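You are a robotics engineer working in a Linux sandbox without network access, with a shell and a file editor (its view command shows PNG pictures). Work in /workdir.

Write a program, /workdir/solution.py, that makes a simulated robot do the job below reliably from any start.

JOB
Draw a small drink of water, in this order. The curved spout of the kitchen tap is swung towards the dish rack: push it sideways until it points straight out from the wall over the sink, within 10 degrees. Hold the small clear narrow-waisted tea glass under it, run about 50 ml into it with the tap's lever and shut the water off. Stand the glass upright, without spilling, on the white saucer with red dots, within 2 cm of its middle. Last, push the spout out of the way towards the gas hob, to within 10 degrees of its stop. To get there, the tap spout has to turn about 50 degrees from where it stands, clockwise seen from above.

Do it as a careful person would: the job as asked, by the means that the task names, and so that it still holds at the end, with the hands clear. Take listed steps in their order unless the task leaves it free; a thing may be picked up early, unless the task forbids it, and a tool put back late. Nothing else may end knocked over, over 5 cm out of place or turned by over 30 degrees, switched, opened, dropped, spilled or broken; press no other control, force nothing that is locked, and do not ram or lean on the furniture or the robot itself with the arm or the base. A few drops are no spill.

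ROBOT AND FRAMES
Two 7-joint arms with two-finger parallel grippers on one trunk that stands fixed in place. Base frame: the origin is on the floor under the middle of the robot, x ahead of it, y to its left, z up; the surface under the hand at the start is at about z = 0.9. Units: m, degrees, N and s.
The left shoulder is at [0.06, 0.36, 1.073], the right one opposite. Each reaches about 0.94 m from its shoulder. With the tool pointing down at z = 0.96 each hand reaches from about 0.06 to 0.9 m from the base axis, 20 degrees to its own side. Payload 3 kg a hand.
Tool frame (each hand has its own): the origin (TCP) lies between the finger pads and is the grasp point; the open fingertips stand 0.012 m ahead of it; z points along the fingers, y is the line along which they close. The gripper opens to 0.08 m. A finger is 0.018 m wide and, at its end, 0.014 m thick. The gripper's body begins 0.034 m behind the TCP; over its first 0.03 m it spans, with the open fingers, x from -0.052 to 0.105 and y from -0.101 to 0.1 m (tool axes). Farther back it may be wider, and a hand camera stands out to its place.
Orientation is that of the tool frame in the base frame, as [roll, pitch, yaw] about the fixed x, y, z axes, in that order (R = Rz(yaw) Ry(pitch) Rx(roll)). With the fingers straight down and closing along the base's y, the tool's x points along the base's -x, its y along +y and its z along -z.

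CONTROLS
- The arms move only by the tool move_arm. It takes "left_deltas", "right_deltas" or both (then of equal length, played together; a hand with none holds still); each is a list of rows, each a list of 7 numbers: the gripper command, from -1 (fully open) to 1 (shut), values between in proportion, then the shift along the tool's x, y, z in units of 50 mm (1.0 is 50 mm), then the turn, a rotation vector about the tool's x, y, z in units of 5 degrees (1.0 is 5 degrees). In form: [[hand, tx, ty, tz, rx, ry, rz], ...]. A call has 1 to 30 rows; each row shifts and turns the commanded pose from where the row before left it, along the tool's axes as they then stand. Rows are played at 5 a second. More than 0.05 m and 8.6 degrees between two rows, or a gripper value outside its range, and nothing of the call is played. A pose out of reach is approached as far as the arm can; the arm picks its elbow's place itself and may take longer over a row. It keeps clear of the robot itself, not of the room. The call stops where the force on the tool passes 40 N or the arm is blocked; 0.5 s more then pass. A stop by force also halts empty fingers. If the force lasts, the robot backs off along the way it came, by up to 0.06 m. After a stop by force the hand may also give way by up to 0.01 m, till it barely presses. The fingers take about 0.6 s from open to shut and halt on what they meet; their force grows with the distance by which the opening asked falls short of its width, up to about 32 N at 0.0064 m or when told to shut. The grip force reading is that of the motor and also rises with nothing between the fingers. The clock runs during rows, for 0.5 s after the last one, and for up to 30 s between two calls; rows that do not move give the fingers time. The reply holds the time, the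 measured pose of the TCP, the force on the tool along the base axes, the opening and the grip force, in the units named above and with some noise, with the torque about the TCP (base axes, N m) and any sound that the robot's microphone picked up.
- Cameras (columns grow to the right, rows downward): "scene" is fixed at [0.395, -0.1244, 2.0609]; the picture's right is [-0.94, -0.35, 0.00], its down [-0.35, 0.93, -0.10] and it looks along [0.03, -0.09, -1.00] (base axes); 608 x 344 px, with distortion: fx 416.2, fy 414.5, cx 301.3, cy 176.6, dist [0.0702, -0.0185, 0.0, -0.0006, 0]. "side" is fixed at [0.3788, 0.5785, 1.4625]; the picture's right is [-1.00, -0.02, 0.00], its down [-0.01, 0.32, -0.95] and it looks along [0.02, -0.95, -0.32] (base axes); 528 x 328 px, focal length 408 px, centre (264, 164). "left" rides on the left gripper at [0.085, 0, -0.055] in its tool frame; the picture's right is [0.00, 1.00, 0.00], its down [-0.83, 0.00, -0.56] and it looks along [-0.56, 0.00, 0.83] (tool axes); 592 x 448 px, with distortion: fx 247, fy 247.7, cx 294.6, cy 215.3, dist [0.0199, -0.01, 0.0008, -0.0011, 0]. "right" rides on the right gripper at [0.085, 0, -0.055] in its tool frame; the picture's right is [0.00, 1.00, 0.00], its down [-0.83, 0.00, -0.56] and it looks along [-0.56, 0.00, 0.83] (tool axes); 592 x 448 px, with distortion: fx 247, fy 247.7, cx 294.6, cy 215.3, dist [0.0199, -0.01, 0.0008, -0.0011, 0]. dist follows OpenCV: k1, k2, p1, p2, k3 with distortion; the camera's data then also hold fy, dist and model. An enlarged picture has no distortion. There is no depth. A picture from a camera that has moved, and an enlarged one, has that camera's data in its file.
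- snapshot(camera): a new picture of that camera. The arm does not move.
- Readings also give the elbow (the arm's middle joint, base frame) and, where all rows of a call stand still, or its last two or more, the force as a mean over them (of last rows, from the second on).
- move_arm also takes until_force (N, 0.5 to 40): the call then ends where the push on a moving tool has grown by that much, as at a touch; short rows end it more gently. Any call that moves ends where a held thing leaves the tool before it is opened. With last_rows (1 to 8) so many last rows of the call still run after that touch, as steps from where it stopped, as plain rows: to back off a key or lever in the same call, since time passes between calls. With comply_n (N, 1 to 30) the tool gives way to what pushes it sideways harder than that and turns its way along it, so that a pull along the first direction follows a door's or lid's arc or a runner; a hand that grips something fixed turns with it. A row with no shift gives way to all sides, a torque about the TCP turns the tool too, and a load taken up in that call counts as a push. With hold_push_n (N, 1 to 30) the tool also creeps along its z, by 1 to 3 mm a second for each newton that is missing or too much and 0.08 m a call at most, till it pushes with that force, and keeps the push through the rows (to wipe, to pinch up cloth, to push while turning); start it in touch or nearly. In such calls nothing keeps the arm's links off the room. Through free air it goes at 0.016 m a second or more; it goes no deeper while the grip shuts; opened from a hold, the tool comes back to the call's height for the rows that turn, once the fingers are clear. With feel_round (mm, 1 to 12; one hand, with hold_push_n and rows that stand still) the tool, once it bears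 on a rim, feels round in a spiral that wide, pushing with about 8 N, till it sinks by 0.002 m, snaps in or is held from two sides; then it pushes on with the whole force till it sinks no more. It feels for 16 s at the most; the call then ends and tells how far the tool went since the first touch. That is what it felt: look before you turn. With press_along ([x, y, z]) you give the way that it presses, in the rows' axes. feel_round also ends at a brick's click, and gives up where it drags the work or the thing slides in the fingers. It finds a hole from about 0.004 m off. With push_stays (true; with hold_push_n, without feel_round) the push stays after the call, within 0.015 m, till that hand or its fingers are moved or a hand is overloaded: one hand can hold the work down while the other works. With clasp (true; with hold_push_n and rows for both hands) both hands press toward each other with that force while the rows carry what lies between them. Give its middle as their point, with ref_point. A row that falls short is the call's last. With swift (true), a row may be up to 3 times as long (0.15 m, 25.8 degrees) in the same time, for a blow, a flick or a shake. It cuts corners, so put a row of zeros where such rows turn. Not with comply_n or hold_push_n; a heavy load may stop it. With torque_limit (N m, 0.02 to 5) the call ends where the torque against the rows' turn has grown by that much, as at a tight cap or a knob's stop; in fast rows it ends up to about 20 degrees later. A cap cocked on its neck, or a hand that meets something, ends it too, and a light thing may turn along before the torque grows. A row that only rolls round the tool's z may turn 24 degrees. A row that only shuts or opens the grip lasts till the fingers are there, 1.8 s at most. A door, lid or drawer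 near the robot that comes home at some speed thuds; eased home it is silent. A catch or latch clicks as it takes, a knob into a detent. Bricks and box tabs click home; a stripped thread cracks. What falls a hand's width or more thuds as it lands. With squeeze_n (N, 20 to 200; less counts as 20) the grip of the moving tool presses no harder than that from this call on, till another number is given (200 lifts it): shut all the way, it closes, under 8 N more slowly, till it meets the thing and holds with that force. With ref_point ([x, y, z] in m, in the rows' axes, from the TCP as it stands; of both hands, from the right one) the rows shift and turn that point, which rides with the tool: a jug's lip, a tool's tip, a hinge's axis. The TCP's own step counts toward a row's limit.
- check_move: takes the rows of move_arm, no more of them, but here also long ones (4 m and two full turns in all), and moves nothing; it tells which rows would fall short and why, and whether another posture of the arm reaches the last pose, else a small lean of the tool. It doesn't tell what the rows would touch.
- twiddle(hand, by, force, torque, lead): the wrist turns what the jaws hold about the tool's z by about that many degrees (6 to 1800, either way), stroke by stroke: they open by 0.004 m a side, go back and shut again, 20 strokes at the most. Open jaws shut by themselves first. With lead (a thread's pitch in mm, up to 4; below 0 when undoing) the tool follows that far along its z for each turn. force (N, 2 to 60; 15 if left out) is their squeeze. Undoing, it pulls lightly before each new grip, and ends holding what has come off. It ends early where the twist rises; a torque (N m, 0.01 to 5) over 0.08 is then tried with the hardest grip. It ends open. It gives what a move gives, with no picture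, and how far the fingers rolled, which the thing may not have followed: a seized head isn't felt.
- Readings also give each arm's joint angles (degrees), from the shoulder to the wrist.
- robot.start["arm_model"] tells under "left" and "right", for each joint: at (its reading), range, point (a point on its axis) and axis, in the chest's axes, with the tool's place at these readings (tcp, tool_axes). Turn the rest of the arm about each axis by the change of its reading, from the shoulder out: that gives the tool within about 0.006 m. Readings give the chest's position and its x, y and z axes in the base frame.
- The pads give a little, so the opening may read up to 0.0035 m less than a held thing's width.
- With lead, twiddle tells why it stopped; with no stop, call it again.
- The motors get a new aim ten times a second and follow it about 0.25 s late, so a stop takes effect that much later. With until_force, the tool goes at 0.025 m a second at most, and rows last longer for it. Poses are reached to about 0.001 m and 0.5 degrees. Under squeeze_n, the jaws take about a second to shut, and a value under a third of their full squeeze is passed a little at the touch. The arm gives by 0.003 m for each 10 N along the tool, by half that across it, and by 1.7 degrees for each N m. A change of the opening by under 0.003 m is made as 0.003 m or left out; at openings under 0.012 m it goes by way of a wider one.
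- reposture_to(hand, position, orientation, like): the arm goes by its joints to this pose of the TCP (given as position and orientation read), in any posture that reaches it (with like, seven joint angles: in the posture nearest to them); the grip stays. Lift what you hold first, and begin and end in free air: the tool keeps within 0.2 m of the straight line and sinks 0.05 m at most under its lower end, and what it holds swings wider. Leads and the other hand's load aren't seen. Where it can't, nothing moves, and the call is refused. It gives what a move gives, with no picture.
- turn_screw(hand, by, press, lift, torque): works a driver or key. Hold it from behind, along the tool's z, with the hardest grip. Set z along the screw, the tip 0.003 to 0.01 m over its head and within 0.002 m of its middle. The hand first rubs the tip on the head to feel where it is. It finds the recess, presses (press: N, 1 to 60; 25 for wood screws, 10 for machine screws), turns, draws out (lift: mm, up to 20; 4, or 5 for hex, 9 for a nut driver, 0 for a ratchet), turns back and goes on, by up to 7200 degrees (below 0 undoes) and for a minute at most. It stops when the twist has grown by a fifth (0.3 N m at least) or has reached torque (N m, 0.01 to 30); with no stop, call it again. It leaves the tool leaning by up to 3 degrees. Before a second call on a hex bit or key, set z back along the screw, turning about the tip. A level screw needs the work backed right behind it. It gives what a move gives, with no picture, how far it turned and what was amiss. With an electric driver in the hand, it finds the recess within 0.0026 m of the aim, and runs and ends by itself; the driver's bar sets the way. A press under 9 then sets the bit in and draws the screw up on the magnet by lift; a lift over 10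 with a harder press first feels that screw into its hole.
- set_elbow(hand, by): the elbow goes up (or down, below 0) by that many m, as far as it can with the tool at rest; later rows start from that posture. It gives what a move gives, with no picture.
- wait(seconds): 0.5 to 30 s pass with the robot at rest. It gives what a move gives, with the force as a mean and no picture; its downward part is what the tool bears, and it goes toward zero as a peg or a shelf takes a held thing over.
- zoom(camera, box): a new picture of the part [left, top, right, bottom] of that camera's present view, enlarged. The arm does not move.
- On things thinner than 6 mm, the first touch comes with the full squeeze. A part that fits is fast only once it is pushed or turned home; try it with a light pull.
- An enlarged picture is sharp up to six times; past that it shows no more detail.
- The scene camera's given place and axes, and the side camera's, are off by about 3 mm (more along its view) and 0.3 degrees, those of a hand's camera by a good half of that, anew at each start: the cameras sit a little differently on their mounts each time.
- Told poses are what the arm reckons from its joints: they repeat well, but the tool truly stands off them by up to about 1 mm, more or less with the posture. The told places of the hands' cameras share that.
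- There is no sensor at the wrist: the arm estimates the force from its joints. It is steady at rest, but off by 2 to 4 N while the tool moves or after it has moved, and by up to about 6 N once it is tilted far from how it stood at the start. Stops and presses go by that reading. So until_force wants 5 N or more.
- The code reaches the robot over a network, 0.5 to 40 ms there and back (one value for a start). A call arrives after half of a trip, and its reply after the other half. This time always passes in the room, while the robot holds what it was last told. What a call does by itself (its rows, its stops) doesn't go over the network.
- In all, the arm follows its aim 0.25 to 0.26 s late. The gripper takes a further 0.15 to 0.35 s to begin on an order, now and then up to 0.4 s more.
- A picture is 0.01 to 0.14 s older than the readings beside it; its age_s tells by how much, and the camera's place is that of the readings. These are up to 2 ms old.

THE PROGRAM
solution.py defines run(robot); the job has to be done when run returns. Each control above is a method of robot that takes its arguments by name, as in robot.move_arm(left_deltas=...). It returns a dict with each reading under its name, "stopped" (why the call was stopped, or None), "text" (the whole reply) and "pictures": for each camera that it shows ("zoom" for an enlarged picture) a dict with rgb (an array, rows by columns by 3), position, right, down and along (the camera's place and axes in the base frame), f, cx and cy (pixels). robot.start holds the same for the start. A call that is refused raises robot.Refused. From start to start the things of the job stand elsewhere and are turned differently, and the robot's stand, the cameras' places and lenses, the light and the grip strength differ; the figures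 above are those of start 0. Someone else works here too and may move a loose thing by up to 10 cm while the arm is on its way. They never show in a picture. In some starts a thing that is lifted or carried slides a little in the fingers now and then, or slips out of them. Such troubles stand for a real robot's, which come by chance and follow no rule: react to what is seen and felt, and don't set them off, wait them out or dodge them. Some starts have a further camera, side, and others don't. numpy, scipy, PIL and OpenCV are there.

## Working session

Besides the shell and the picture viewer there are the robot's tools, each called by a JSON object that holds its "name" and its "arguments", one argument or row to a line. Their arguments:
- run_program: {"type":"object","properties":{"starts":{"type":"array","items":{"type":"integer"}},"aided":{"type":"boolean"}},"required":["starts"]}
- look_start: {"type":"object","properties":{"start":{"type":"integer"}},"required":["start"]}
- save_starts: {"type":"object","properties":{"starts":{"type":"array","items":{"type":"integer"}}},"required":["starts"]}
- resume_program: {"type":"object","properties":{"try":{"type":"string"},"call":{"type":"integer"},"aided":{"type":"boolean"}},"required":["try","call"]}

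Start 0 reads:
t: 0.0
left_position: [0.4822, 0.0575, 1.3376]
left_orientation: [180.0, 0.0, -180.0]
left_ft_force: [0.0, 0.0, 0.0]
left_ft_torque: [0.0, 0.0, 0.0]
left_grip_width: 0.0799
left_finger_force: 0.2
left_joint angles: [30.7, -2.4, 4.8, 81.7, 0.2, 100.7, 35.5]
left_elbow: [0.116, 0.319, 1.3919]
right_position: [0.3414, -0.345, 1.3782]
right_orientation: [-180.0, 0.0, 180.0]
right_ft_force: [0.0, 0.0, 0.0]
right_ft_torque: [0.0, 0.0, 0.0]
right_grip_width: 0.0799
right_finger_force: 0.0
right_joint angles: [1.4, -39.0, 0.8, 108.0, 0.6, 111.1, 2.3]
right_elbow: [-0.075, -0.3619, 1.3699]
chest position: [0.0001, 0.0001, 1.0731]
chest axes: [[1.0, 0.0, 0.0], [0.0, 1.0, 0.0], [0.0, 0.0, 1.0]]
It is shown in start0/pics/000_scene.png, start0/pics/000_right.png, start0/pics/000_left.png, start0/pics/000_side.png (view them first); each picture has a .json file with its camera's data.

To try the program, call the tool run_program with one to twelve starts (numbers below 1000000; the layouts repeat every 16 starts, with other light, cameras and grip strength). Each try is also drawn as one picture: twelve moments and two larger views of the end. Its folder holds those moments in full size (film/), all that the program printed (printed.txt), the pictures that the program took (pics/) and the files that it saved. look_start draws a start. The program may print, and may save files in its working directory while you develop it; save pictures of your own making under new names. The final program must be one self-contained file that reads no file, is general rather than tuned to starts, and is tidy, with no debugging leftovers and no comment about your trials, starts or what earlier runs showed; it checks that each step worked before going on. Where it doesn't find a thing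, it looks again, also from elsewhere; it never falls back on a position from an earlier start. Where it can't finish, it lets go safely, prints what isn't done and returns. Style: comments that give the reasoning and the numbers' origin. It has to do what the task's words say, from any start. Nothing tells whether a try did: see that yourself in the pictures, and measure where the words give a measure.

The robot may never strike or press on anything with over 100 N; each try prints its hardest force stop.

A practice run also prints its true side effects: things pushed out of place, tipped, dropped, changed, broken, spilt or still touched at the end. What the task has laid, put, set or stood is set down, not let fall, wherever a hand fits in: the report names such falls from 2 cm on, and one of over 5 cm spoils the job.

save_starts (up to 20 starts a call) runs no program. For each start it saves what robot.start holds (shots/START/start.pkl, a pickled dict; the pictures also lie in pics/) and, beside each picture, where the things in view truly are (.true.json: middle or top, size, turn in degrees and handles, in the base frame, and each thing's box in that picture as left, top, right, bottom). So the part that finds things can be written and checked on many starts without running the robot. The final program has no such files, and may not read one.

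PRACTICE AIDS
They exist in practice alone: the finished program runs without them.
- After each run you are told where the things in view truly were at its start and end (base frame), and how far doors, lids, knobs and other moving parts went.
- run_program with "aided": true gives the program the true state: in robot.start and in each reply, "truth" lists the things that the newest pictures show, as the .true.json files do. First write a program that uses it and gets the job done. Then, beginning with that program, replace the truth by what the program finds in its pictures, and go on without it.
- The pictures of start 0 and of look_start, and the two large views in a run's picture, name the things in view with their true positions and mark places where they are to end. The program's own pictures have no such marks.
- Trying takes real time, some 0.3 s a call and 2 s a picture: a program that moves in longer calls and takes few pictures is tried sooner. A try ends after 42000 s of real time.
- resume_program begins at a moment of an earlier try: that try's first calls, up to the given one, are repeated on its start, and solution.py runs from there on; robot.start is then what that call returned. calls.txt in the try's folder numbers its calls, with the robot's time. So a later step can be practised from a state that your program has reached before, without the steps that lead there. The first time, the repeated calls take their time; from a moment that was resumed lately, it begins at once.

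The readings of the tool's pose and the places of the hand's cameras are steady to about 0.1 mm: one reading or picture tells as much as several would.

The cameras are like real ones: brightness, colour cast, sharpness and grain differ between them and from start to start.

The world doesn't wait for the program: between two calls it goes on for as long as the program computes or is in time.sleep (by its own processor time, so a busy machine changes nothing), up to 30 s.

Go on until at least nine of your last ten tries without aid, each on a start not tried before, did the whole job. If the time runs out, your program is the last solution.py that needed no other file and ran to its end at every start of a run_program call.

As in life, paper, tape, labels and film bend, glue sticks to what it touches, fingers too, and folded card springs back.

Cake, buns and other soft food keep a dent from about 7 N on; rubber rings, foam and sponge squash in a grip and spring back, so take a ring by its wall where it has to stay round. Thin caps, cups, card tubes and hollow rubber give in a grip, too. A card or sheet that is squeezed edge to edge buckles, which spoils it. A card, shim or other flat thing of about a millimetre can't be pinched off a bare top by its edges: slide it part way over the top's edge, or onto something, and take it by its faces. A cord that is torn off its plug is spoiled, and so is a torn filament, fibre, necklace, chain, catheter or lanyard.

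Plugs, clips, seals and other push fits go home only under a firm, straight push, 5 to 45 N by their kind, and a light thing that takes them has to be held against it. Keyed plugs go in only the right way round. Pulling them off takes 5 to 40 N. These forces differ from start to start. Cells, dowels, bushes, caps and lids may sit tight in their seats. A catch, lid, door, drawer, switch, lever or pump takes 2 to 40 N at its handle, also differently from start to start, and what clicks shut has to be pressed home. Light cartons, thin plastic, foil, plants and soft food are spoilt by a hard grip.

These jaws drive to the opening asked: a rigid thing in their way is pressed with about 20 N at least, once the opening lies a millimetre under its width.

```bash
cd /workdir; ls -laR . | head -50; for f in start0/pics/*.json; do echo $f; cat $f; echo; done; nproc; free -g; python3 -c "import cv2, numpy, scipy; print(cv2.__version__, numpy.__version__, scipy.__version__)"; pip list 2>/dev/null
```

```text
.:
total 16
drwxr-xr-x  4 agent agent 4096 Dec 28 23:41 .
drwxr-xr-x 22 root  root  4096 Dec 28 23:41 ..
drwxr-xr-x  2 agent agent 4096 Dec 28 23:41 pics
drwxr-xr-x  3 agent agent 4096 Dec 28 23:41 start0

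./pics:
total 8
drwxr-xr-x 2 agent agent 4096 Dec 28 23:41 .
drwxr-xr-x 4 agent agent 4096 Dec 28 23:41 ..

./start0:
total 12
drwxr-xr-x 3 agent agent 4096 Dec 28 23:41 .
drwxr-xr-x 4 agent agent 4096 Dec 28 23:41 ..
drwxr-xr-x 2 agent agent 4096 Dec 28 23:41 pics

./start0/pics:
total 1224
drwxr-xr-x 2 agent agent   4096 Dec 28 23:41 .
drwxr-xr-x 3 agent agent   4096 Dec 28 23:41 ..
-rw-r--r-- 1 agent agent    266 Jan  1  1970 000_left.json
-rw-r--r-- 1 agent agent 306132 Jan  1  1970 000_left.png
-rw-r--r-- 1 agent agent    273 Jan  1  1970 000_right.json
-rw-r--r-- 1 agent agent 334536 Jan  1  1970 000_right.png
-rw-r--r-- 1 agent agent    275 Jan  1  1970 000_scene.json
-rw-r--r-- 1 agent agent 287296 Jan  1  1970 000_scene.png
-rw-r--r-- 1 agent agent    198 Jan  1  1970 000_side.json
-rw-r--r-- 1 agent agent 294169 Jan  1  1970 000_side.png
start0/pics/000_left.json
{"position": [0.3961, 0.0575, 1.392], "right": [-0.001, 1.0, 0.0015], "down": [0.8271, -0.0, 0.562], "along": [0.562, 0.0018, -0.8271], "f": 247.0, "cx": 294.6, "cy": 215.3, "fy": 247.7, "dist": [0.0199, -0.01, 0.0008, -0.0011, 0], "model": "radial", "age_s": 0.025}
start0/pics/000_right.json
{"position": [0.2569, -0.3452, 1.4333], "right": [0.0003, 1.0, 0.0008], "down": [0.8271, -0.0006, 0.5621], "along": [0.5621, 0.0005, -0.8271], "f": 247.0, "cx": 294.6, "cy": 215.3, "fy": 247.7, "dist": [0.0199, -0.01, 0.0008, -0.0011, 0], "model": "radial", "age_s": 0.031}
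start0/pics/000_scene.json
{"position": [0.395, -0.1244, 2.0609], "right": [-0.9352, -0.3542, 0.0], "down": [-0.3525, 0.9308, -0.0965], "along": [0.0342, -0.0903, -0.9953], "f": 416.2, "cx": 301.3, "cy": 176.6, "fy": 414.5, "dist": [0.0702, -0.0185, 0.0, -0.0006, 0], "model": "radial", "age_s": 0.061}
start0/pics/000_side.json
{"position": [0.3788, 0.5785, 1.4625], "right": [-0.9998, -0.0206, 0.0], "down": [-0.0066, 0.3219, -0.9468], "along": [0.0195, -0.9466, -0.322], "f": 407.9, "cx": 264.0, "cy": 164.0, "age_s": 0.062}
2
               total        used        free      shared  buff/cache   available
Mem:               3           0           3           0           0           3
Swap:              0           0           0
4.12.0 2.3.5 1.16.1
```

View /workdir/start0/pics/000_scene.png

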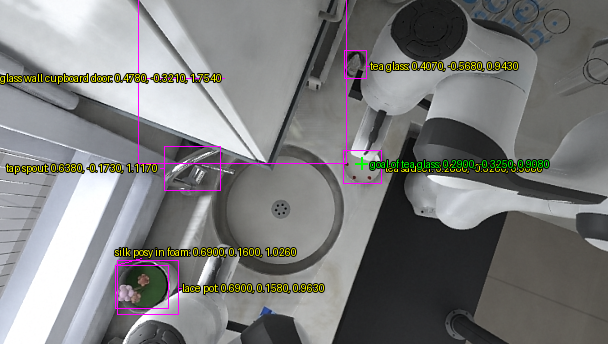

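View /workdir/start0/pics/000_right.png

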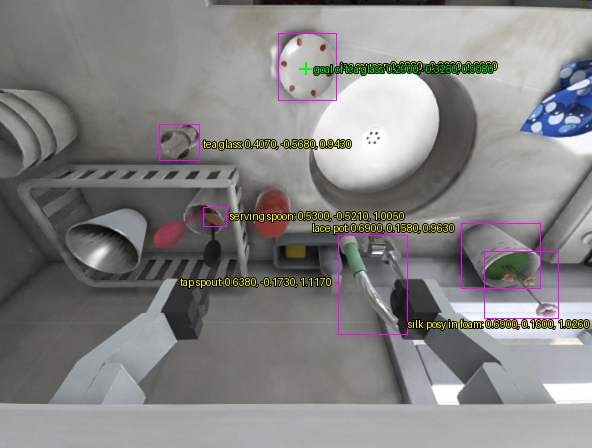

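View /workdir/start0/pics/000_left.png

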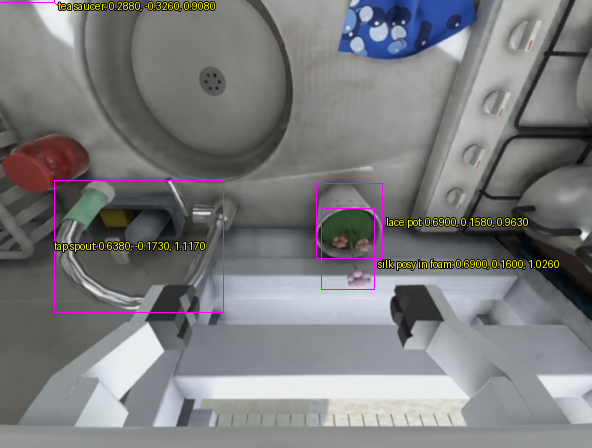

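View /workdir/start0/pics/000_side.png

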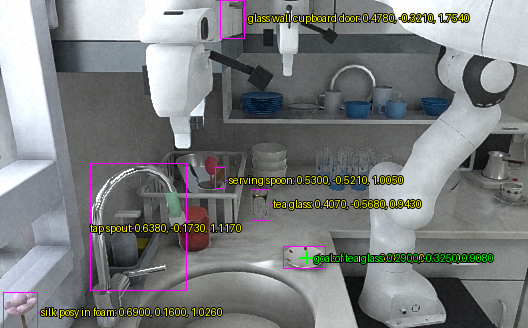

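{"name": "save_starts", "arguments": {
  "starts": [0,1,2,3,4,5,6,7,8,9,10,11,12,13,14,15]
}}

```text
shots/0: start.pkl, pics/000_scene.true.json, pics/000_right.true.json, pics/000_left.true.json, pics/000_side.true.json
shots/1: start.pkl, pics/000_scene.true.json, pics/000_right.true.json, pics/000_left.true.json, pics/000_side.true.json
shots/2: start.pkl, pics/000_scene.true.json, pics/000_right.true.json, pics/000_left.true.json, pics/000_side.true.json
shots/3: start.pkl, pics/000_scene.true.json, pics/000_right.true.json, pics/000_left.true.json, pics/000_side.true.json
shots/4: start.pkl, pics/000_scene.true.json, pics/000_right.true.json, pics/000_left.true.json, pics/000_side.true.json
shots/5: start.pkl, pics/000_scene.true.json, pics/000_right.true.json, pics/000_left.true.json, pics/000_side.true.json
shots/6: start.pkl, pics/000_scene.true.json, pics/000_right.true.json, pics/000_left.true.json, pics/000_side.true.json
shots/7: start.pkl, pics/000_scene.true.json, pics/000_right.true.json, pics/000_left.true.json, pics/000_side.true.json
shots/8: start.pkl, pics/000_scene.true.json, pics/000_right.true.json, pics/000_left.true.json, pics/000_side.true.json
shots/9: start.pkl, pics/000_scene.true.json, pics/000_right.true.json, pics/000_left.true.json, pics/000_side.true.json
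shots/10: start.pkl, pics/000_scene.true.json, pics/000_right.true.json, pics/000_left.true.json, pics/000_side.true.json
shots/11: start.pkl, pics/000_scene.true.json, pics/000_right.true.json, pics/000_left.true.json, pics/000_side.true.json
shots/12: start.pkl, pics/000_scene.true.json, pics/000_right.true.json, pics/000_left.true.json, pics/000_side.true.json
shots/13: start.pkl, pics/000_scene.true.json, pics/000_right.true.json, pics/000_left.true.json, pics/000_side.true.json
shots/14: start.pkl, pics/000_scene.true.json, pics/000_right.true.json, pics/000_left.true.json, pics/000_side.true.json
shots/15: start.pkl, pics/000_scene.true.json, pics/000_right.true.json, pics/000_left.true.json, pics/000_side.true.json
```

```bash
cd /workdir; ls shots/0 shots/0/pics; for f in shots/0/pics/*.true.json; do echo $f; cat $f; echo; done; python3 -c "
import pickle
s=pickle.load(open('shots/0/start.pkl','rb'))
for k,v in s.items():
    if k=='pictures':
        for c,p in v.items(): print(c,{a:(b if a!='rgb' else b.shape) for a,b in p.items()})
    else: print(k,':',v)
"
```

```text
shots/0:
pics
start.pkl

shots/0/pics:
000_left.json
000_left.png
000_left.true.json
000_right.json
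000_right.png
000_right.true.json
000_scene.json
000_scene.png
000_scene.true.json
000_side.json
000_side.png
000_side.true.json
shots/0/pics/000_left.true.json
{"time_s": 0.0, "things": [{"name": "tap spout", "centre": [0.638, -0.173, 1.117], "handles": [[0.645, -0.165, 1.2]], "moves": "turns", "axis": [0.0, 0.0, 1.0], "pivot": [0.7, -0.1, 0.9], "now": 50.0, "shut_open": [-35.0, 50.0], "box": [54, 180, 223, 312]}, {"name": "tea glass", "centre": [0.407, -0.568, 0.943], "size": [0.051, 0.053, 0.087], "yaw": 173.0, "tilt": 0, "foot_top_z": [0.9, 0.987]}, {"name": "tea saucer", "centre": [0.288, -0.326, 0.908], "size": [0.099, 0.101, 0.016], "yaw": -161.0, "tilt": 0, "foot_top_z": [0.9, 0.916], "box": [-3, -21, 54, 2]}, {"name": "glass wall cupboard door", "centre": [0.478, -0.321, 1.754], "handles": [[0.442, -0.395, 1.555]], "moves": "turns", "axis": [0.0, 0.0, -1.0], "pivot": [0.47, -0.184, 0.0], "now": 0.0, "shut_open": [0.0, 92.0]}, {"name": "serving spoon", "centre": [0.53, -0.521, 1.005], "size": [0.198, 0.042, 0.009], "yaw": 119.0, "tilt": 64, "foot_top_z": [0.912, 1.098]}, {"name": "silk posy in foam", "centre": [0.69, 0.16, 1.026], "size": [0.1, 0.1, 0.244], "yaw": -90.0, "tilt": 0, "foot_top_z": [0.904, 1.148], "box": [321, 208, 374, 289]}, {"name": "lace pot", "centre": [0.69, 0.158, 0.963], "size": [0.12, 0.122, 0.125], "yaw": -90.0, "tilt": 0, "foot_top_z": [0.9, 1.025], "box": [316, 183, 382, 258]}]}
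shots/0/pics/000_right.true.json
{"time_s": 0.0, "things": [{"name": "tap spout", "centre": [0.638, -0.173, 1.117], "handles": [[0.645, -0.165, 1.2]], "moves": "turns", "axis": [0.0, 0.0, 1.0], "pivot": [0.7, -0.1, 0.9], "now": 50.0, "shut_open": [-35.0, 50.0], "box": [338, 235, 407, 334]}, {"name": "tea glass", "centre": [0.407, -0.568, 0.943], "size": [0.051, 0.053, 0.087], "yaw": 173.0, "tilt": 0, "foot_top_z": [0.9, 0.987], "box": [159, 124, 199, 160]}, {"name": "tea saucer", "centre": [0.288, -0.326, 0.908], "size": [0.099, 0.101, 0.016], "yaw": -161.0, "tilt": 0, "foot_top_z": [0.9, 0.916], "box": [278, 33, 336, 100]}, {"name": "glass wall cupboard door", "centre": [0.478, -0.321, 1.754], "handles": [[0.442, -0.395, 1.555]], "moves": "turns", "axis": [0.0, 0.0, -1.0], "pivot": [0.47, -0.184, 0.0], "now": 0.0, "shut_open": [0.0, 92.0]}, {"name": "serving spoon", "centre": [0.53, -0.521, 1.005], "size": [0.198, 0.042, 0.009], "yaw": 119.0, "tilt": 64, "foot_top_z": [0.912, 1.098], "box": [203, 207, 226, 226]}, {"name": "silk posy in foam", "centre": [0.69, 0.16, 1.026], "size": [0.1, 0.1, 0.244], "yaw": -90.0, "tilt": 0, "foot_top_z": [0.904, 1.148], "box": [484, 251, 558, 318]}, {"name": "lace pot", "centre": [0.69, 0.158, 0.963], "size": [0.12, 0.122, 0.125], "yaw": -90.0, "tilt": 0, "foot_top_z": [0.9, 1.025], "box": [461, 223, 540, 288]}]}
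shots/0/pics/000_scene.true.json
{"time_s": 0.0, "things": [{"name": "tap spout", "centre": [0.638, -0.173, 1.117], "handles": [[0.645, -0.165, 1.2]], "moves": "turns", "axis": [0.0, 0.0, 1.0], "pivot": [0.7, -0.1, 0.9], "now": 50.0, "shut_open": [-35.0, 50.0], "box": [164, 146, 220, 190]}, {"name": "tea glass", "centre": [0.407, -0.568, 0.943], "size": [0.051, 0.053, 0.087], "yaw": 173.0, "tilt": 0, "foot_top_z": [0.9, 0.987], "box": [344, 50, 366, 78]}, {"name": "tea saucer", "centre": [0.288, -0.326, 0.908], "size": [0.099, 0.101, 0.016], "yaw": -161.0, "tilt": 0, "foot_top_z": [0.9, 0.916], "box": [343, 150, 381, 183]}, {"name": "glass wall cupboard door", "centre": [0.478, -0.321, 1.754], "handles": [[0.442, -0.395, 1.555]], "moves": "turns", "axis": [0.0, 0.0, -1.0], "pivot": [0.47, -0.184, 0.0], "now": 0.0, "shut_open": [0.0, 92.0], "box": [138, -3, 346, 163]}, {"name": "serving spoon", "centre": [0.53, -0.521, 1.005], "size": [0.198, 0.042, 0.009], "yaw": 119.0, "tilt": 64, "foot_top_z": [0.912, 1.098]}, {"name": "silk posy in foam", "centre": [0.69, 0.16, 1.026], "size": [0.1, 0.1, 0.244], "yaw": -90.0, "tilt": 0, "foot_top_z": [0.904, 1.148], "box": [115, 265, 168, 308]}, {"name": "lace pot", "centre": [0.69, 0.158, 0.963], "size": [0.12, 0.122, 0.125], "yaw": -90.0, "tilt": 0, "foot_top_z": [0.9, 1.025], "box": [117, 260, 178, 314]}]}
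shots/0/pics/000_side.true.json
{"time_s": 0.0, "things": [{"name": "tap spout", "centre": [0.638, -0.173, 1.117], "handles": [[0.645, -0.165, 1.2]], "moves": "turns", "axis": [0.0, 0.0, 1.0], "pivot": [0.7, -0.1, 0.9], "now": 50.0, "shut_open": [-35.0, 50.0], "box": [90, 163, 186, 290]}, {"name": "tea glass", "centre": [0.407, -0.568, 0.943], "size": [0.051, 0.053, 0.087], "yaw": 173.0, "tilt": 0, "foot_top_z": [0.9, 0.987], "box": [251, 189, 269, 220]}, {"name": "tea saucer", "centre": [0.288, -0.326, 0.908], "size": [0.099, 0.101, 0.016], "yaw": -161.0, "tilt": 0, "foot_top_z": [0.9, 0.916], "box": [283, 246, 325, 268]}, {"name": "glass wall cupboard door", "centre": [0.478, -0.321, 1.754], "handles": [[0.442, -0.395, 1.555]], "moves": "turns", "axis": [0.0, 0.0, -1.0], "pivot": [0.47, -0.184, 0.0], "now": 0.0, "shut_open": [0.0, 92.0], "box": [220, 0, 244, 38]}, {"name": "serving spoon", "centre": [0.53, -0.521, 1.005], "size": [0.198, 0.042, 0.009], "yaw": 119.0, "tilt": 64, "foot_top_z": [0.912, 1.098], "box": [215, 167, 225, 188]}, {"name": "silk posy in foam", "centre": [0.69, 0.16, 1.026], "size": [0.1, 0.1, 0.244], "yaw": -90.0, "tilt": 0, "foot_top_z": [0.904, 1.148], "box": [3, 292, 37, 328]}, {"name": "lace pot", "centre": [0.69, 0.158, 0.963], "size": [0.12, 0.122, 0.125], "yaw": -90.0, "tilt": 0, "foot_top_z": [0.9, 1.025]}]}
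stopped : None
text : t: 0.0
left_position: [0.4822, 0.0575, 1.3376]
left_orientation: [180.0, 0.0, -180.0]
left_ft_force: [0.0, 0.0, 0.0]
left_ft_torque: [0.0, 0.0, 0.0]
left_grip_width: 0.0799
left_finger_force: 0.2
left_joint angles: [30.7, -2.4, 4.8, 81.7, 0.2, 100.7, 35.5]
left_elbow: [0.116, 0.319, 1.3919]
right_position: [0.3414, -0.345, 1.3782]
right_orientation: [-180.0, 0.0, 180.0]
right_ft_force: [0.0, 0.0, 0.0]
right_ft_torque: [0.0, 0.0, 0.0]
right_grip_width: 0.0799
right_finger_force: 0.0
right_joint angles: [1.4, -39.0, 0.8, 108.0, 0.6, 111.1, 2.3]
right_elbow: [-0.075, -0.3619, 1.3699]
chest position: [0.0001, 0.0001, 1.0731]
chest axes: [[1.0, 0.0, 0.0], [0.0, 1.0, 0.0], [0.0, 0.0, 1.0]]
t : 0.0
left_position : [0.4822, 0.0575, 1.3376]
left_orientation : [180.0, 0.0, -180.0]
left_ft_force : [0.0, 0.0, 0.0]
left_ft_torque : [0.0, 0.0, 0.0]
left_grip_width : 0.0799
left_finger_force : 0.2
left_joint angles : [30.7, -2.4, 4.8, 81.7, 0.2, 100.7, 35.5]
left_elbow : [0.116, 0.319, 1.3919]
right_position : [0.3414, -0.345, 1.3782]
right_orientation : [-180.0, 0.0, 180.0]
right_ft_force : [0.0, 0.0, 0.0]
right_ft_torque : [0.0, 0.0, 0.0]
right_grip_width : 0.0799
right_finger_force : 0.0
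right_joint angles : [1.4, -39.0, 0.8, 108.0, 0.6, 111.1, 2.3]
right_elbow : [-0.075, -0.3619, 1.3699]
chest position : [0.0001, 0.0001, 1.0731]
chest axes : [[1.0, 0.0, 0.0], [0.0, 1.0, 0.0], [0.0, 0.0, 1.0]]
scene {'position': array([ 0.395 , -0.1244,  2.0609]), 'right': array([-0.9352, -0.3542,  0.    ]), 'down': array([-0.3525,  0.9308, -0.0965]), 'along': array([ 0.0342, -0.0903, -0.9953]), 'f': 416.2, 'cx': 301.3, 'cy': 176.6, 'fy': 414.5, 'dist': array([ 0.0702, -0.0185,  0.    , -0.0006,  0.    ]), 'model': 'radial', 'age_s': 0.061, 'rgb': (344, 608, 3)}
right {'position': array([ 0.2569, -0.3452,  1.4333]), 'right': array([3.e-04, 1.e+00, 8.e-04]), 'down': array([ 8.271e-01, -6.000e-04,  5.621e-01]), 'along': array([ 5.621e-01,  5.000e-04, -8.271e-01]), 'f': 247.0, 'cx': 294.6, 'cy': 215.3, 'fy': 247.7, 'dist': array([ 0.0199, -0.01  ,  0.0008, -0.0011,  0.    ]), 'model': 'radial', 'age_s': 0.031, 'rgb': (448, 592, 3)}
left {'position': array([0.3961, 0.0575, 1.392 ]), 'right': array([-0.001 ,  1.    ,  0.0015]), 'down': array([ 0.8271, -0.    ,  0.562 ]), 'along': array([ 0.562 ,  0.0018, -0.8271]), 'f': 247.0, 'cx': 294.6, 'cy': 215.3, 'fy': 247.7, 'dist': array([ 0.0199, -0.01  ,  0.0008, -0.0011,  0.    ]), 'model': 'radial', 'age_s': 0.025, 'rgb': (448, 592, 3)}
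side {'position': array([0.3788, 0.5785, 1.4625]), 'right': array([-0.9998, -0.0206,  0.    ]), 'down': array([-0.0066,  0.3219, -0.9468]), 'along': array([ 0.0195, -0.9466, -0.322 ]), 'f': 407.9, 'cx': 264.0, 'cy': 164.0, 'age_s': 0.062, 'rgb': (328, 528, 3)}
arm_model : {'left': {'at': [30.67, -2.38, 4.77, 81.68, 0.18, 100.7, 35.52], 'range': [[-164.0, 164.0], [-99.0, 99.0], [-164.0, 164.0], [6.0, 174.0], [-164.0, 164.0], [-33.0, 179.0], [-209.0, 119.0]], 'point': [[0.06, 0.36, 0.0], [0.06, 0.36, 0.0], [0.0487, 0.3667, 0.3157], [0.1159, 0.3189, 0.3191], [0.4105, 0.1085, 0.4714], [0.4105, 0.1085, 0.4714], [0.4822, 0.0575, 0.3644]], 'axis': [[0.0, 0.0, -1.0], [0.5102, 0.8601, 0.0], [0.0357, -0.0212, -0.9991], [0.5798, 0.8147, 0.0034], [-0.8002, 0.5703, -0.1855], [0.5803, 0.8144, 0.0004], [0.0, -0.0004, 1.0]], 'slides': [False, False, False, False, False, False, False], 'tcp': [0.4822, 0.0576, 0.2644], 'tool_axes': [[-1.0, -0.0008, 0.0], [-0.0008, 1.0, 0.0004], [0.0, 0.0004, -1.0]]}, 'right': {'at': [1.41, -39.04, 0.82, 107.97, 0.55, 111.06, 2.28], 'range': [[-164.0, 164.0], [-99.0, 99.0], [-164.0, 164.0], [6.0, 174.0], [-164.0, 164.0], [-33.0, 179.0], [-209.0, 119.0]], 'point': [[0.06, -0.36, 0.0], [0.06, -0.36, 0.0], [-0.139, -0.3649, 0.2454], [-0.075, -0.3621, 0.2974], [0.2534, -0.3484, 0.5124], [0.2534, -0.3484, 0.5124], [0.3414, -0.345, 0.4055]], 'axis': [[0.0, 0.0, 1.0], [-0.0245, 0.9997, 0.0], [-0.6297, -0.0155, 0.7767], [-0.0357, 0.9993, -0.0091], [0.9324, 0.0366, 0.3595], [-0.0391, 0.9992, -0.0001], [0.0002, -0.0001, -1.0]], 'slides': [False, False, False, False, False, False, False], 'tcp': [0.3414, -0.345, 0.3054], 'tool_axes': [[-1.0, 0.0006, -0.0002], [0.0006, 1.0, -0.0001], [0.0002, -0.0001, -1.0]]}}
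```

```bash
cd /workdir; python3 -c "
import json,pickle,numpy as np
for i in range(16):
    th={}
    for c in ['scene','right','left','side']:
        for t in json.load(open(f'shots/{i}/pics/000_{c}.true.json'))['things']: th[t['name']]=t
    s=pickle.load(open(f'shots/{i}/start.pkl','rb'))
    print(i, s['left_position'], s['left_orientation'], s['right_position'], s['right_orientation'],s['chest position'], list(s['pictures']))
    for n,t in th.items():
        print('   ',n,{k:v for k,v in t.items() if k not in('name','box','moves','axis','tilt')})
"
cat > mont.py <<'E'
import sys,cv2,numpy as np
def mont(files,cols,out,scale=1.0,labels=None):
    ims=[cv2.imread(f) if isinstance(f,str) else f for f in files]
    ims=[cv2.resize(i,None,fx=scale,fy=scale,interpolation=cv2.INTER_AREA if scale<1 else cv2.INTER_CUBIC) for i in ims]
    h=max(i.shape[0] for i in ims); w=max(i.shape[1] for i in ims)
    rows=(len(ims)+cols-1)//cols
    M=np.zeros((rows*h,cols*w,3),np.uint8)
    for k,i in enumerate(ims):
        r,c=divmod(k,cols); M[r*h:r*h+i.shape[0],c*w:c*w+i.shape[1]]=i
        cv2.putText(M,str(labels[k] if labels else k),(c*w+3,r*h+15),0,0.5,(0,255,255),1)
    cv2.imwrite(out,M)
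if __name__=='__main__':
    import os
    mont(sys.argv[4:],int(sys.argv[2]),sys.argv[1],float(sys.argv[3]),[os.path.basename(f)[:-4] for f in sys.argv[4:]])
E
mkdir -p v
python3 -c "
from mont import mont
for c in ['right','left','scene','side']:
    mont([f'shots/{i}/pics/000_{c}.png' for i in range(9)],3,f'v/m_{c}.png',1.0)
    mont([f'shots/{i}/pics/000_{c}.png' for i in range(9,16)],3,f'v/m2_{c}.png',1.0)
"
```

```text
0 [0.4822, 0.0575, 1.3376] [180.0, 0.0, -180.0] [0.3414, -0.345, 1.3782] [-180.0, 0.0, 180.0] [0.0001, 0.0001, 1.0731] ['scene', 'right', 'left', 'side']
    tap spout {'centre': [0.638, -0.173, 1.117], 'handles': [[0.645, -0.165, 1.2]], 'pivot': [0.7, -0.1, 0.9], 'now': 50.0, 'shut_open': [-35.0, 50.0]}
    tea glass {'centre': [0.407, -0.568, 0.943], 'size': [0.051, 0.053, 0.087], 'yaw': 173.0, 'foot_top_z': [0.9, 0.987]}
    tea saucer {'centre': [0.288, -0.326, 0.908], 'size': [0.099, 0.101, 0.016], 'yaw': -161.0, 'foot_top_z': [0.9, 0.916]}
    glass wall cupboard door {'centre': [0.478, -0.321, 1.754], 'handles': [[0.442, -0.395, 1.555]], 'pivot': [0.47, -0.184, 0.0], 'now': 0.0, 'shut_open': [0.0, 92.0]}
    serving spoon {'centre': [0.53, -0.521, 1.005], 'size': [0.198, 0.042, 0.009], 'yaw': 119.0, 'foot_top_z': [0.912, 1.098]}
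    silk posy in foam {'centre': [0.69, 0.16, 1.026], 'size': [0.1, 0.1, 0.244], 'yaw': -90.0, 'foot_top_z': [0.904, 1.148]}
    lace pot {'centre': [0.69, 0.158, 0.963], 'size': [0.12, 0.122, 0.125], 'yaw': -90.0, 'foot_top_z': [0.9, 1.025]}
1 [0.4105, 0.0013, 1.3555] [-180.0, 0.0, 180.0] [0.3588, -0.4216, 1.4122] [-179.9, 0.0, -180.0] [-0.0, 0.0003, 1.0728] ['scene', 'right', 'left', 'side']
    tap spout {'centre': [0.638, -0.224, 1.117], 'handles': [[0.645, -0.215, 1.2]], 'pivot': [0.7, -0.15, 0.9], 'now': 50.0, 'shut_open': [-35.0, 50.0]}
    tea glass {'centre': [0.172, -0.565, 0.943], 'size': [0.051, 0.053, 0.087], 'yaw': 72.0, 'foot_top_z': [0.9, 0.987]}
    tea saucer {'centre': [0.333, -0.628, 0.908], 'size': [0.099, 0.101, 0.016], 'yaw': -53.0, 'foot_top_z': [0.9, 0.916]}
    glass wall cupboard door {'centre': [0.478, -0.371, 1.754], 'handles': [[0.442, -0.445, 1.555]], 'pivot': [0.47, -0.234, 0.0], 'now': 0.0, 'shut_open': [0.0, 92.0]}
    serving spoon {'centre': [0.53, -0.571, 1.005], 'size': [0.198, 0.042, 0.009], 'yaw': 119.0, 'foot_top_z': [0.912, 1.098]}
    corner wall cupboard door {'centre': [0.478, -0.662, 1.754], 'handles': [[0.442, -0.575, 1.555]], 'pivot': [0.47, -0.813, 0.0], 'now': 0.0, 'shut_open': [0.0, 92.0]}
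2 [0.4078, 0.0465, 1.3642] [-180.0, 0.0, -180.0] [0.3509, -0.3353, 1.4055] [-180.0, 0.0, 180.0] [0.0001, 0.0, 1.0731] ['scene', 'right', 'left', 'side']
    tap spout {'centre': [0.638, -0.173, 1.117], 'handles': [[0.645, -0.165, 1.2]], 'pivot': [0.7, -0.1, 0.9], 'now': 50.0, 'shut_open': [-35.0, 50.0]}
    tea glass {'centre': [0.343, -0.512, 0.943], 'size': [0.051, 0.053, 0.087], 'yaw': -81.0, 'foot_top_z': [0.9, 0.987]}
    tea saucer {'centre': [0.353, -0.354, 0.908], 'size': [0.099, 0.101, 0.016], 'yaw': -112.0, 'foot_top_z': [0.9, 0.916]}
    glass wall cupboard door {'centre': [0.478, -0.321, 1.754], 'handles': [[0.442, -0.395, 1.555]], 'pivot': [0.47, -0.184, 0.0], 'now': 0.0, 'shut_open': [0.0, 92.0]}
    serving spoon {'centre': [0.53, -0.521, 1.005], 'size': [0.198, 0.042, 0.009], 'yaw': 119.0, 'foot_top_z': [0.912, 1.098]}
3 [0.4806, 0.0656, 1.3384] [180.0, 0.0, -180.0] [0.4364, -0.4978, 1.3871] [-180.0, 0.0, 180.0] [-0.0, -0.0, 1.0731] ['scene', 'right', 'left', 'side']
    tap spout {'centre': [0.738, -0.224, 1.117], 'handles': [[0.745, -0.215, 1.2]], 'pivot': [0.8, -0.15, 0.9], 'now': 50.0, 'shut_open': [-35.0, 50.0]}
    tea glass {'centre': [0.402, -0.417, 0.943], 'size': [0.051, 0.053, 0.087], 'yaw': 165.0, 'foot_top_z': [0.9, 0.987]}
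    tea saucer {'centre': [0.462, -0.586, 0.908], 'size': [0.099, 0.101, 0.016], 'yaw': 158.0, 'foot_top_z': [0.9, 0.916]}
    serving spoon {'centre': [0.651, -0.606, 1.003], 'size': [0.198, 0.042, 0.009], 'yaw': -82.0, 'foot_top_z': [0.914, 1.093]}
    glass wall cupboard door {'centre': [0.578, -0.371, 1.754], 'handles': [[0.542, -0.445, 1.555]], 'pivot': [0.57, -0.234, 0.0], 'now': 0.0, 'shut_open': [0.0, 92.0]}
    blue dish cloth {'centre': [0.424, 0.167, 0.916], 'corners': [[0.504, 0.079, 0.901], [0.464, 0.279, 0.924], [0.337, 0.197, 0.901], [0.385, 0.097, 0.902]], 'top_z': 0.953, 'own_corners': [[0.337, 0.197, 0.901], [0.385, 0.097, 0.902], [0.504, 0.079, 0.901], [0.464, 0.279, 0.924]], 'lies_open': 0.51}
4 [0.4097, -0.0225, 1.3325] [180.0, 0.0, 180.0] [0.3492, -0.4492, 1.333] [180.0, 0.0, 180.0] [0.0001, 0.0001, 1.0731] ['scene', 'right', 'left', 'side']
    tap spout {'centre': [0.638, -0.223, 1.117], 'handles': [[0.645, -0.215, 1.2]], 'pivot': [0.7, -0.15, 0.9], 'now': 50.0, 'shut_open': [-35.0, 50.0]}
    tea glass {'centre': [0.335, -0.478, 0.943], 'size': [0.051, 0.053, 0.087], 'yaw': -122.0, 'foot_top_z': [0.9, 0.987]}
    tea saucer {'centre': [0.321, -0.604, 0.908], 'size': [0.099, 0.101, 0.016], 'yaw': 171.0, 'foot_top_z': [0.9, 0.916]}
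    serving spoon {'centre': [0.552, -0.606, 1.003], 'size': [0.198, 0.042, 0.009], 'yaw': -82.0, 'foot_top_z': [0.914, 1.093]}
    cutlery cup {'centre': [0.55, -0.585, 0.967], 'size': [0.08, 0.08, 0.11], 'yaw': -90.0, 'foot_top_z': [0.912, 1.022]}
    glass wall cupboard door {'centre': [0.478, -0.371, 1.754], 'handles': [[0.442, -0.445, 1.555]], 'pivot': [0.47, -0.234, 0.0], 'now': 0.0, 'shut_open': [0.0, 92.0]}
    jar of pepper paste {'centre': [0.58, -0.45, 0.95], 'size': [0.084, 0.08, 0.1], 'yaw': -94.0, 'foot_top_z': [0.9, 1.0]}
5 [0.3351, 0.0287, 1.4147] [180.0, -0.1, -180.0] [0.4186, -0.4397, 1.4064] [180.0, 0.0, -180.0] [0.0001, -0.0001, 1.0729] ['scene', 'right', 'left', 'side']
    tap spout {'centre': [0.688, -0.173, 1.117], 'handles': [[0.695, -0.165, 1.2]], 'pivot': [0.75, -0.1, 0.9], 'now': 50.0, 'shut_open': [-35.0, 50.0]}
    tea glass {'centre': [0.413, -0.634, 0.943], 'size': [0.051, 0.053, 0.087], 'yaw': 53.0, 'foot_top_z': [0.9, 0.987]}
    tea saucer {'centre': [0.303, -0.569, 0.908], 'size': [0.099, 0.101, 0.016], 'yaw': -92.0, 'foot_top_z': [0.9, 0.916]}
    glass wall cupboard door {'centre': [0.528, -0.321, 1.754], 'handles': [[0.492, -0.395, 1.555]], 'pivot': [0.52, -0.184, 0.0], 'now': 0.0, 'shut_open': [0.0, 92.0]}
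    corner wall cupboard door {'centre': [0.528, -0.612, 1.754], 'handles': [[0.492, -0.525, 1.555]], 'pivot': [0.52, -0.763, 0.0], 'now': 0.0, 'shut_open': [0.0, 92.0]}
    serving spoon {'centre': [0.602, -0.556, 1.003], 'size': [0.198, 0.042, 0.009], 'yaw': -82.0, 'foot_top_z': [0.914, 1.093]}
6 [0.4074, 0.0503, 1.3549] [-179.9, 0.1, 179.9] [0.3867, -0.2928, 1.3514] [-180.0, 0.1, 179.9] [0.0002, 0.0001, 1.0729] ['scene', 'right', 'left', 'side']
    tap spout {'centre': [0.688, -0.174, 1.117], 'handles': [[0.695, -0.165, 1.2]], 'pivot': [0.75, -0.1, 0.9], 'now': 50.0, 'shut_open': [-35.0, 50.0]}
    tea glass {'centre': [0.291, -0.608, 0.943], 'size': [0.051, 0.053, 0.087], 'yaw': 163.0, 'foot_top_z': [0.9, 0.987]}
    tea saucer {'centre': [0.469, -0.362, 0.908], 'size': [0.099, 0.101, 0.016], 'yaw': -15.0, 'foot_top_z': [0.9, 0.916]}
    serving spoon {'centre': [0.58, -0.521, 1.005], 'size': [0.198, 0.042, 0.009], 'yaw': 119.0, 'foot_top_z': [0.912, 1.098]}
    glass wall cupboard door {'centre': [0.528, -0.321, 1.754], 'handles': [[0.492, -0.395, 1.555]], 'pivot': [0.52, -0.184, 0.0], 'now': 0.0, 'shut_open': [0.0, 92.0]}
7 [0.4095, -0.0308, 1.3457] [-180.0, 0.0, -180.0] [0.3613, -0.324, 1.4207] [-180.0, 0.0, 180.0] [0.0002, -0.0001, 1.073] ['scene', 'right', 'left', 'side']
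    tap spout {'centre': [0.688, -0.224, 1.117], 'handles': [[0.695, -0.215, 1.2]], 'pivot': [0.75, -0.15, 0.9], 'now': 50.0, 'shut_open': [-35.0, 50.0]}
    tea glass {'centre': [0.32, -0.552, 0.943], 'size': [0.051, 0.053, 0.087], 'yaw': -65.0, 'foot_top_z': [0.9, 0.987]}
    tea saucer {'centre': [0.356, -0.366, 0.908], 'size': [0.099, 0.101, 0.016], 'yaw': -2.0, 'foot_top_z': [0.9, 0.916]}
    glass wall cupboard door {'centre': [0.528, -0.371, 1.754], 'handles': [[0.492, -0.445, 1.555]], 'pivot': [0.52, -0.234, 0.0], 'now': 0.0, 'shut_open': [0.0, 92.0]}
8 [0.4094, -0.0331, 1.3378] [-180.0, 0.0, -179.9] [0.384, -0.362, 1.3793] [-180.0, 0.0, 180.0] [-0.0, 0.0001, 1.0731] ['scene', 'right', 'left', 'side']
    tap spout {'centre': [0.688, -0.273, 1.117], 'handles': [[0.695, -0.265, 1.2]], 'pivot': [0.75, -0.2, 0.9], 'now': 50.0, 'shut_open': [-35.0, 50.0]}
    tea glass {'centre': [0.329, -0.559, 0.943], 'size': [0.051, 0.053, 0.087], 'yaw': -7.0, 'foot_top_z': [0.9, 0.987]}
    tea saucer {'centre': [0.37, -0.413, 0.908], 'size': [0.099, 0.101, 0.016], 'yaw': 91.0, 'foot_top_z': [0.9, 0.916]}
    glass wall cupboard door {'centre': [0.528, -0.421, 1.754], 'handles': [[0.492, -0.495, 1.555]], 'pivot': [0.52, -0.284, 0.0], 'now': 0.0, 'shut_open': [0.0, 92.0]}
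    blue dish cloth {'centre': [0.374, 0.117, 0.916], 'corners': [[0.454, 0.029, 0.901], [0.414, 0.229, 0.924], [0.287, 0.147, 0.901], [0.335, 0.047, 0.902]], 'top_z': 0.953, 'own_corners': [[0.287, 0.147, 0.901], [0.335, 0.047, 0.902], [0.454, 0.029, 0.901], [0.414, 0.229, 0.924]], 'lies_open': 0.51}
9 [0.3327, -0.046, 1.3567] [180.0, 0.1, 179.9] [0.3008, -0.3806, 1.397] [180.0, 0.0, -180.0] [0.0, -0.0002, 1.073] ['scene', 'right', 'left', 'side']
    tap spout {'centre': [0.638, -0.274, 1.117], 'handles': [[0.645, -0.265, 1.2]], 'pivot': [0.7, -0.2, 0.9], 'now': 50.0, 'shut_open': [-35.0, 50.0]}
    tea glass {'centre': [0.475, -0.467, 0.943], 'size': [0.051, 0.053, 0.087], 'yaw': 73.0, 'foot_top_z': [0.9, 0.987]}
    tea saucer {'centre': [0.332, -0.635, 0.908], 'size': [0.099, 0.101, 0.016], 'yaw': 101.0, 'foot_top_z': [0.9, 0.916]}
    glass wall cupboard door {'centre': [0.478, -0.421, 1.754], 'handles': [[0.442, -0.495, 1.555]], 'pivot': [0.47, -0.284, 0.0], 'now': 0.0, 'shut_open': [0.0, 92.0]}
10 [0.3353, -0.02, 1.3976] [-180.0, 0.0, 180.0] [0.4061, -0.4195, 1.4134] [180.0, 0.0, -180.0] [0.0, 0.0001, 1.073] ['scene', 'right', 'left', 'side']
    tap spout {'centre': [0.688, -0.223, 1.117], 'handles': [[0.695, -0.215, 1.2]], 'pivot': [0.75, -0.15, 0.9], 'now': 50.0, 'shut_open': [-35.0, 50.0]}
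    tea glass {'centre': [0.365, -0.659, 0.943], 'size': [0.051, 0.053, 0.087], 'yaw': -133.0, 'foot_top_z': [0.9, 0.987]}
    tea saucer {'centre': [0.49, -0.473, 0.908], 'size': [0.099, 0.101, 0.016], 'yaw': -90.0, 'foot_top_z': [0.9, 0.916]}
    glass wall cupboard door {'centre': [0.528, -0.371, 1.754], 'handles': [[0.492, -0.445, 1.555]], 'pivot': [0.52, -0.234, 0.0], 'now': 0.0, 'shut_open': [0.0, 92.0]}
    serving spoon {'centre': [0.58, -0.571, 1.005], 'size': [0.198, 0.042, 0.009], 'yaw': 119.0, 'foot_top_z': [0.912, 1.098]}
11 [0.3358, -0.0151, 1.4215] [-180.0, 0.0, 180.0] [0.4037, -0.5383, 1.3455] [180.0, 0.0, 180.0] [0.0001, -0.0001, 1.073] ['scene', 'right', 'left', 'side']
    tap spout {'centre': [0.638, -0.223, 1.117], 'handles': [[0.645, -0.215, 1.2]], 'pivot': [0.7, -0.15, 0.9], 'now': 50.0, 'shut_open': [-35.0, 50.0]}
    tea glass {'centre': [0.29, -0.704, 0.943], 'size': [0.051, 0.053, 0.087], 'yaw': 71.0, 'foot_top_z': [0.9, 0.987]}
    tea saucer {'centre': [0.376, -0.46, 0.908], 'size': [0.099, 0.101, 0.016], 'yaw': -67.0, 'foot_top_z': [0.9, 0.916]}
    serving spoon {'centre': [0.552, -0.606, 1.003], 'size': [0.198, 0.042, 0.009], 'yaw': -82.0, 'foot_top_z': [0.914, 1.093]}
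    cutlery cup {'centre': [0.55, -0.585, 0.967], 'size': [0.08, 0.08, 0.11], 'yaw': -90.0, 'foot_top_z': [0.912, 1.022]}
    jar of pepper paste {'centre': [0.58, -0.45, 0.95], 'size': [0.084, 0.08, 0.1], 'yaw': -94.0, 'foot_top_z': [0.9, 1.0]}
    glass wall cupboard door {'centre': [0.478, -0.371, 1.754], 'handles': [[0.442, -0.445, 1.555]], 'pivot': [0.47, -0.234, 0.0], 'now': 0.0, 'shut_open': [0.0, 92.0]}
12 [0.4793, 0.0749, 1.3382] [180.0, 0.0, 180.0] [0.4756, -0.4324, 1.356] [180.0, 0.0, 180.0] [-0.0003, 0.0001, 1.0733] ['scene', 'right', 'left', 'side']
    tap spout {'centre': [0.788, -0.174, 1.117], 'handles': [[0.795, -0.165, 1.2]], 'pivot': [0.85, -0.1, 0.9], 'now': 50.0, 'shut_open': [-35.0, 50.0]}
    tea glass {'centre': [0.538, -0.584, 0.943], 'size': [0.051, 0.053, 0.087], 'yaw': -141.0, 'foot_top_z': [0.9, 0.987]}
    tea saucer {'centre': [0.492, -0.417, 0.908], 'size': [0.099, 0.101, 0.016], 'yaw': -150.0, 'foot_top_z': [0.9, 0.916]}
    serving spoon {'centre': [0.701, -0.556, 1.003], 'size': [0.198, 0.042, 0.009], 'yaw': -82.0, 'foot_top_z': [0.914, 1.093]}
    glass wall cupboard door {'centre': [0.628, -0.321, 1.754], 'handles': [[0.592, -0.395, 1.555]], 'pivot': [0.62, -0.184, 0.0], 'now': 0.0, 'shut_open': [0.0, 92.0]}
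    blue dish cloth {'centre': [0.474, 0.217, 0.916], 'corners': [[0.554, 0.129, 0.901], [0.514, 0.329, 0.924], [0.387, 0.247, 0.901], [0.435, 0.147, 0.902]], 'top_z': 0.953, 'own_corners': [[0.387, 0.247, 0.901], [0.435, 0.147, 0.902], [0.554, 0.129, 0.901], [0.514, 0.329, 0.924]], 'lies_open': 0.51}
13 [0.4827, 0.0511, 1.3404] [-180.0, 0.0, 180.0] [0.3305, -0.3548, 1.4362] [-179.9, 0.1, -179.9] [-0.0001, -0.0, 1.0728] ['scene', 'right', 'left', 'side']
    tap spout {'centre': [0.738, -0.224, 1.117], 'handles': [[0.745, -0.215, 1.2]], 'pivot': [0.8, -0.15, 0.9], 'now': 50.0, 'shut_open': [-35.0, 50.0]}
    tea glass {'centre': [0.478, -0.438, 0.943], 'size': [0.051, 0.053, 0.087], 'yaw': 112.0, 'foot_top_z': [0.9, 0.987]}
    tea saucer {'centre': [0.409, -0.67, 0.908], 'size': [0.099, 0.101, 0.016], 'yaw': 21.0, 'foot_top_z': [0.9, 0.916]}
    glass wall cupboard door {'centre': [0.578, -0.371, 1.754], 'handles': [[0.542, -0.445, 1.555]], 'pivot': [0.57, -0.234, 0.0], 'now': 0.0, 'shut_open': [0.0, 92.0]}
    blue dish cloth {'centre': [0.424, 0.167, 0.916], 'corners': [[0.504, 0.079, 0.901], [0.464, 0.279, 0.924], [0.337, 0.197, 0.901], [0.385, 0.097, 0.902]], 'top_z': 0.953, 'own_corners': [[0.337, 0.197, 0.901], [0.385, 0.097, 0.902], [0.504, 0.079, 0.901], [0.464, 0.279, 0.924]], 'lies_open': 0.51}
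14 [0.4746, 0.0995, 1.3443] [180.0, 0.1, -180.0] [0.4776, -0.4437, 1.3427] [179.9, 0.0, 179.9] [0.0, -0.0003, 1.073] ['scene', 'right', 'left', 'side']
    tap spout {'centre': [0.788, -0.174, 1.117], 'handles': [[0.795, -0.165, 1.2]], 'pivot': [0.85, -0.1, 0.9], 'now': 50.0, 'shut_open': [-35.0, 50.0]}
    tea glass {'centre': [0.426, -0.524, 0.943], 'size': [0.051, 0.053, 0.087], 'yaw': -36.0, 'foot_top_z': [0.9, 0.987]}
    tea saucer {'centre': [0.41, -0.278, 0.908], 'size': [0.099, 0.101, 0.016], 'yaw': -141.0, 'foot_top_z': [0.9, 0.916]}
    serving spoon {'centre': [0.701, -0.556, 1.003], 'size': [0.198, 0.042, 0.009], 'yaw': -82.0, 'foot_top_z': [0.914, 1.093]}
    blue dish cloth {'centre': [0.474, 0.217, 0.916], 'corners': [[0.554, 0.129, 0.901], [0.514, 0.329, 0.924], [0.387, 0.247, 0.901], [0.435, 0.147, 0.902]], 'top_z': 0.953, 'own_corners': [[0.387, 0.247, 0.901], [0.435, 0.147, 0.902], [0.554, 0.129, 0.901], [0.514, 0.329, 0.924]], 'lies_open': 0.51}
15 [0.335, -0.0264, 1.3595] [-180.0, 0.0, -180.0] [0.3833, -0.483, 1.3845] [-180.0, 0.0, -180.0] [-0.0001, 0.0, 1.0729] ['scene', 'right', 'left', 'side']
    tap spout {'centre': [0.638, -0.223, 1.117], 'handles': [[0.645, -0.215, 1.2]], 'pivot': [0.7, -0.15, 0.9], 'now': 50.0, 'shut_open': [-35.0, 50.0]}
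    tea glass {'centre': [0.202, -0.568, 0.943], 'size': [0.051, 0.053, 0.087], 'yaw': 64.0, 'foot_top_z': [0.9, 0.987]}
    tea saucer {'centre': [0.386, -0.415, 0.908], 'size': [0.099, 0.101, 0.016], 'yaw': 126.0, 'foot_top_z': [0.9, 0.916]}
    serving spoon {'centre': [0.552, -0.606, 1.003], 'size': [0.198, 0.042, 0.009], 'yaw': -82.0, 'foot_top_z': [0.914, 1.093]}
    glass wall cupboard door {'centre': [0.478, -0.371, 1.754], 'handles': [[0.442, -0.445, 1.555]], 'pivot': [0.47, -0.234, 0.0], 'now': 0.0, 'shut_open': [0.0, 92.0]}
    corner wall cupboard door {'centre': [0.478, -0.662, 1.754], 'handles': [[0.442, -0.575, 1.555]], 'pivot': [0.47, -0.813, 0.0], 'now': 0.0, 'shut_open': [0.0, 92.0]}
```

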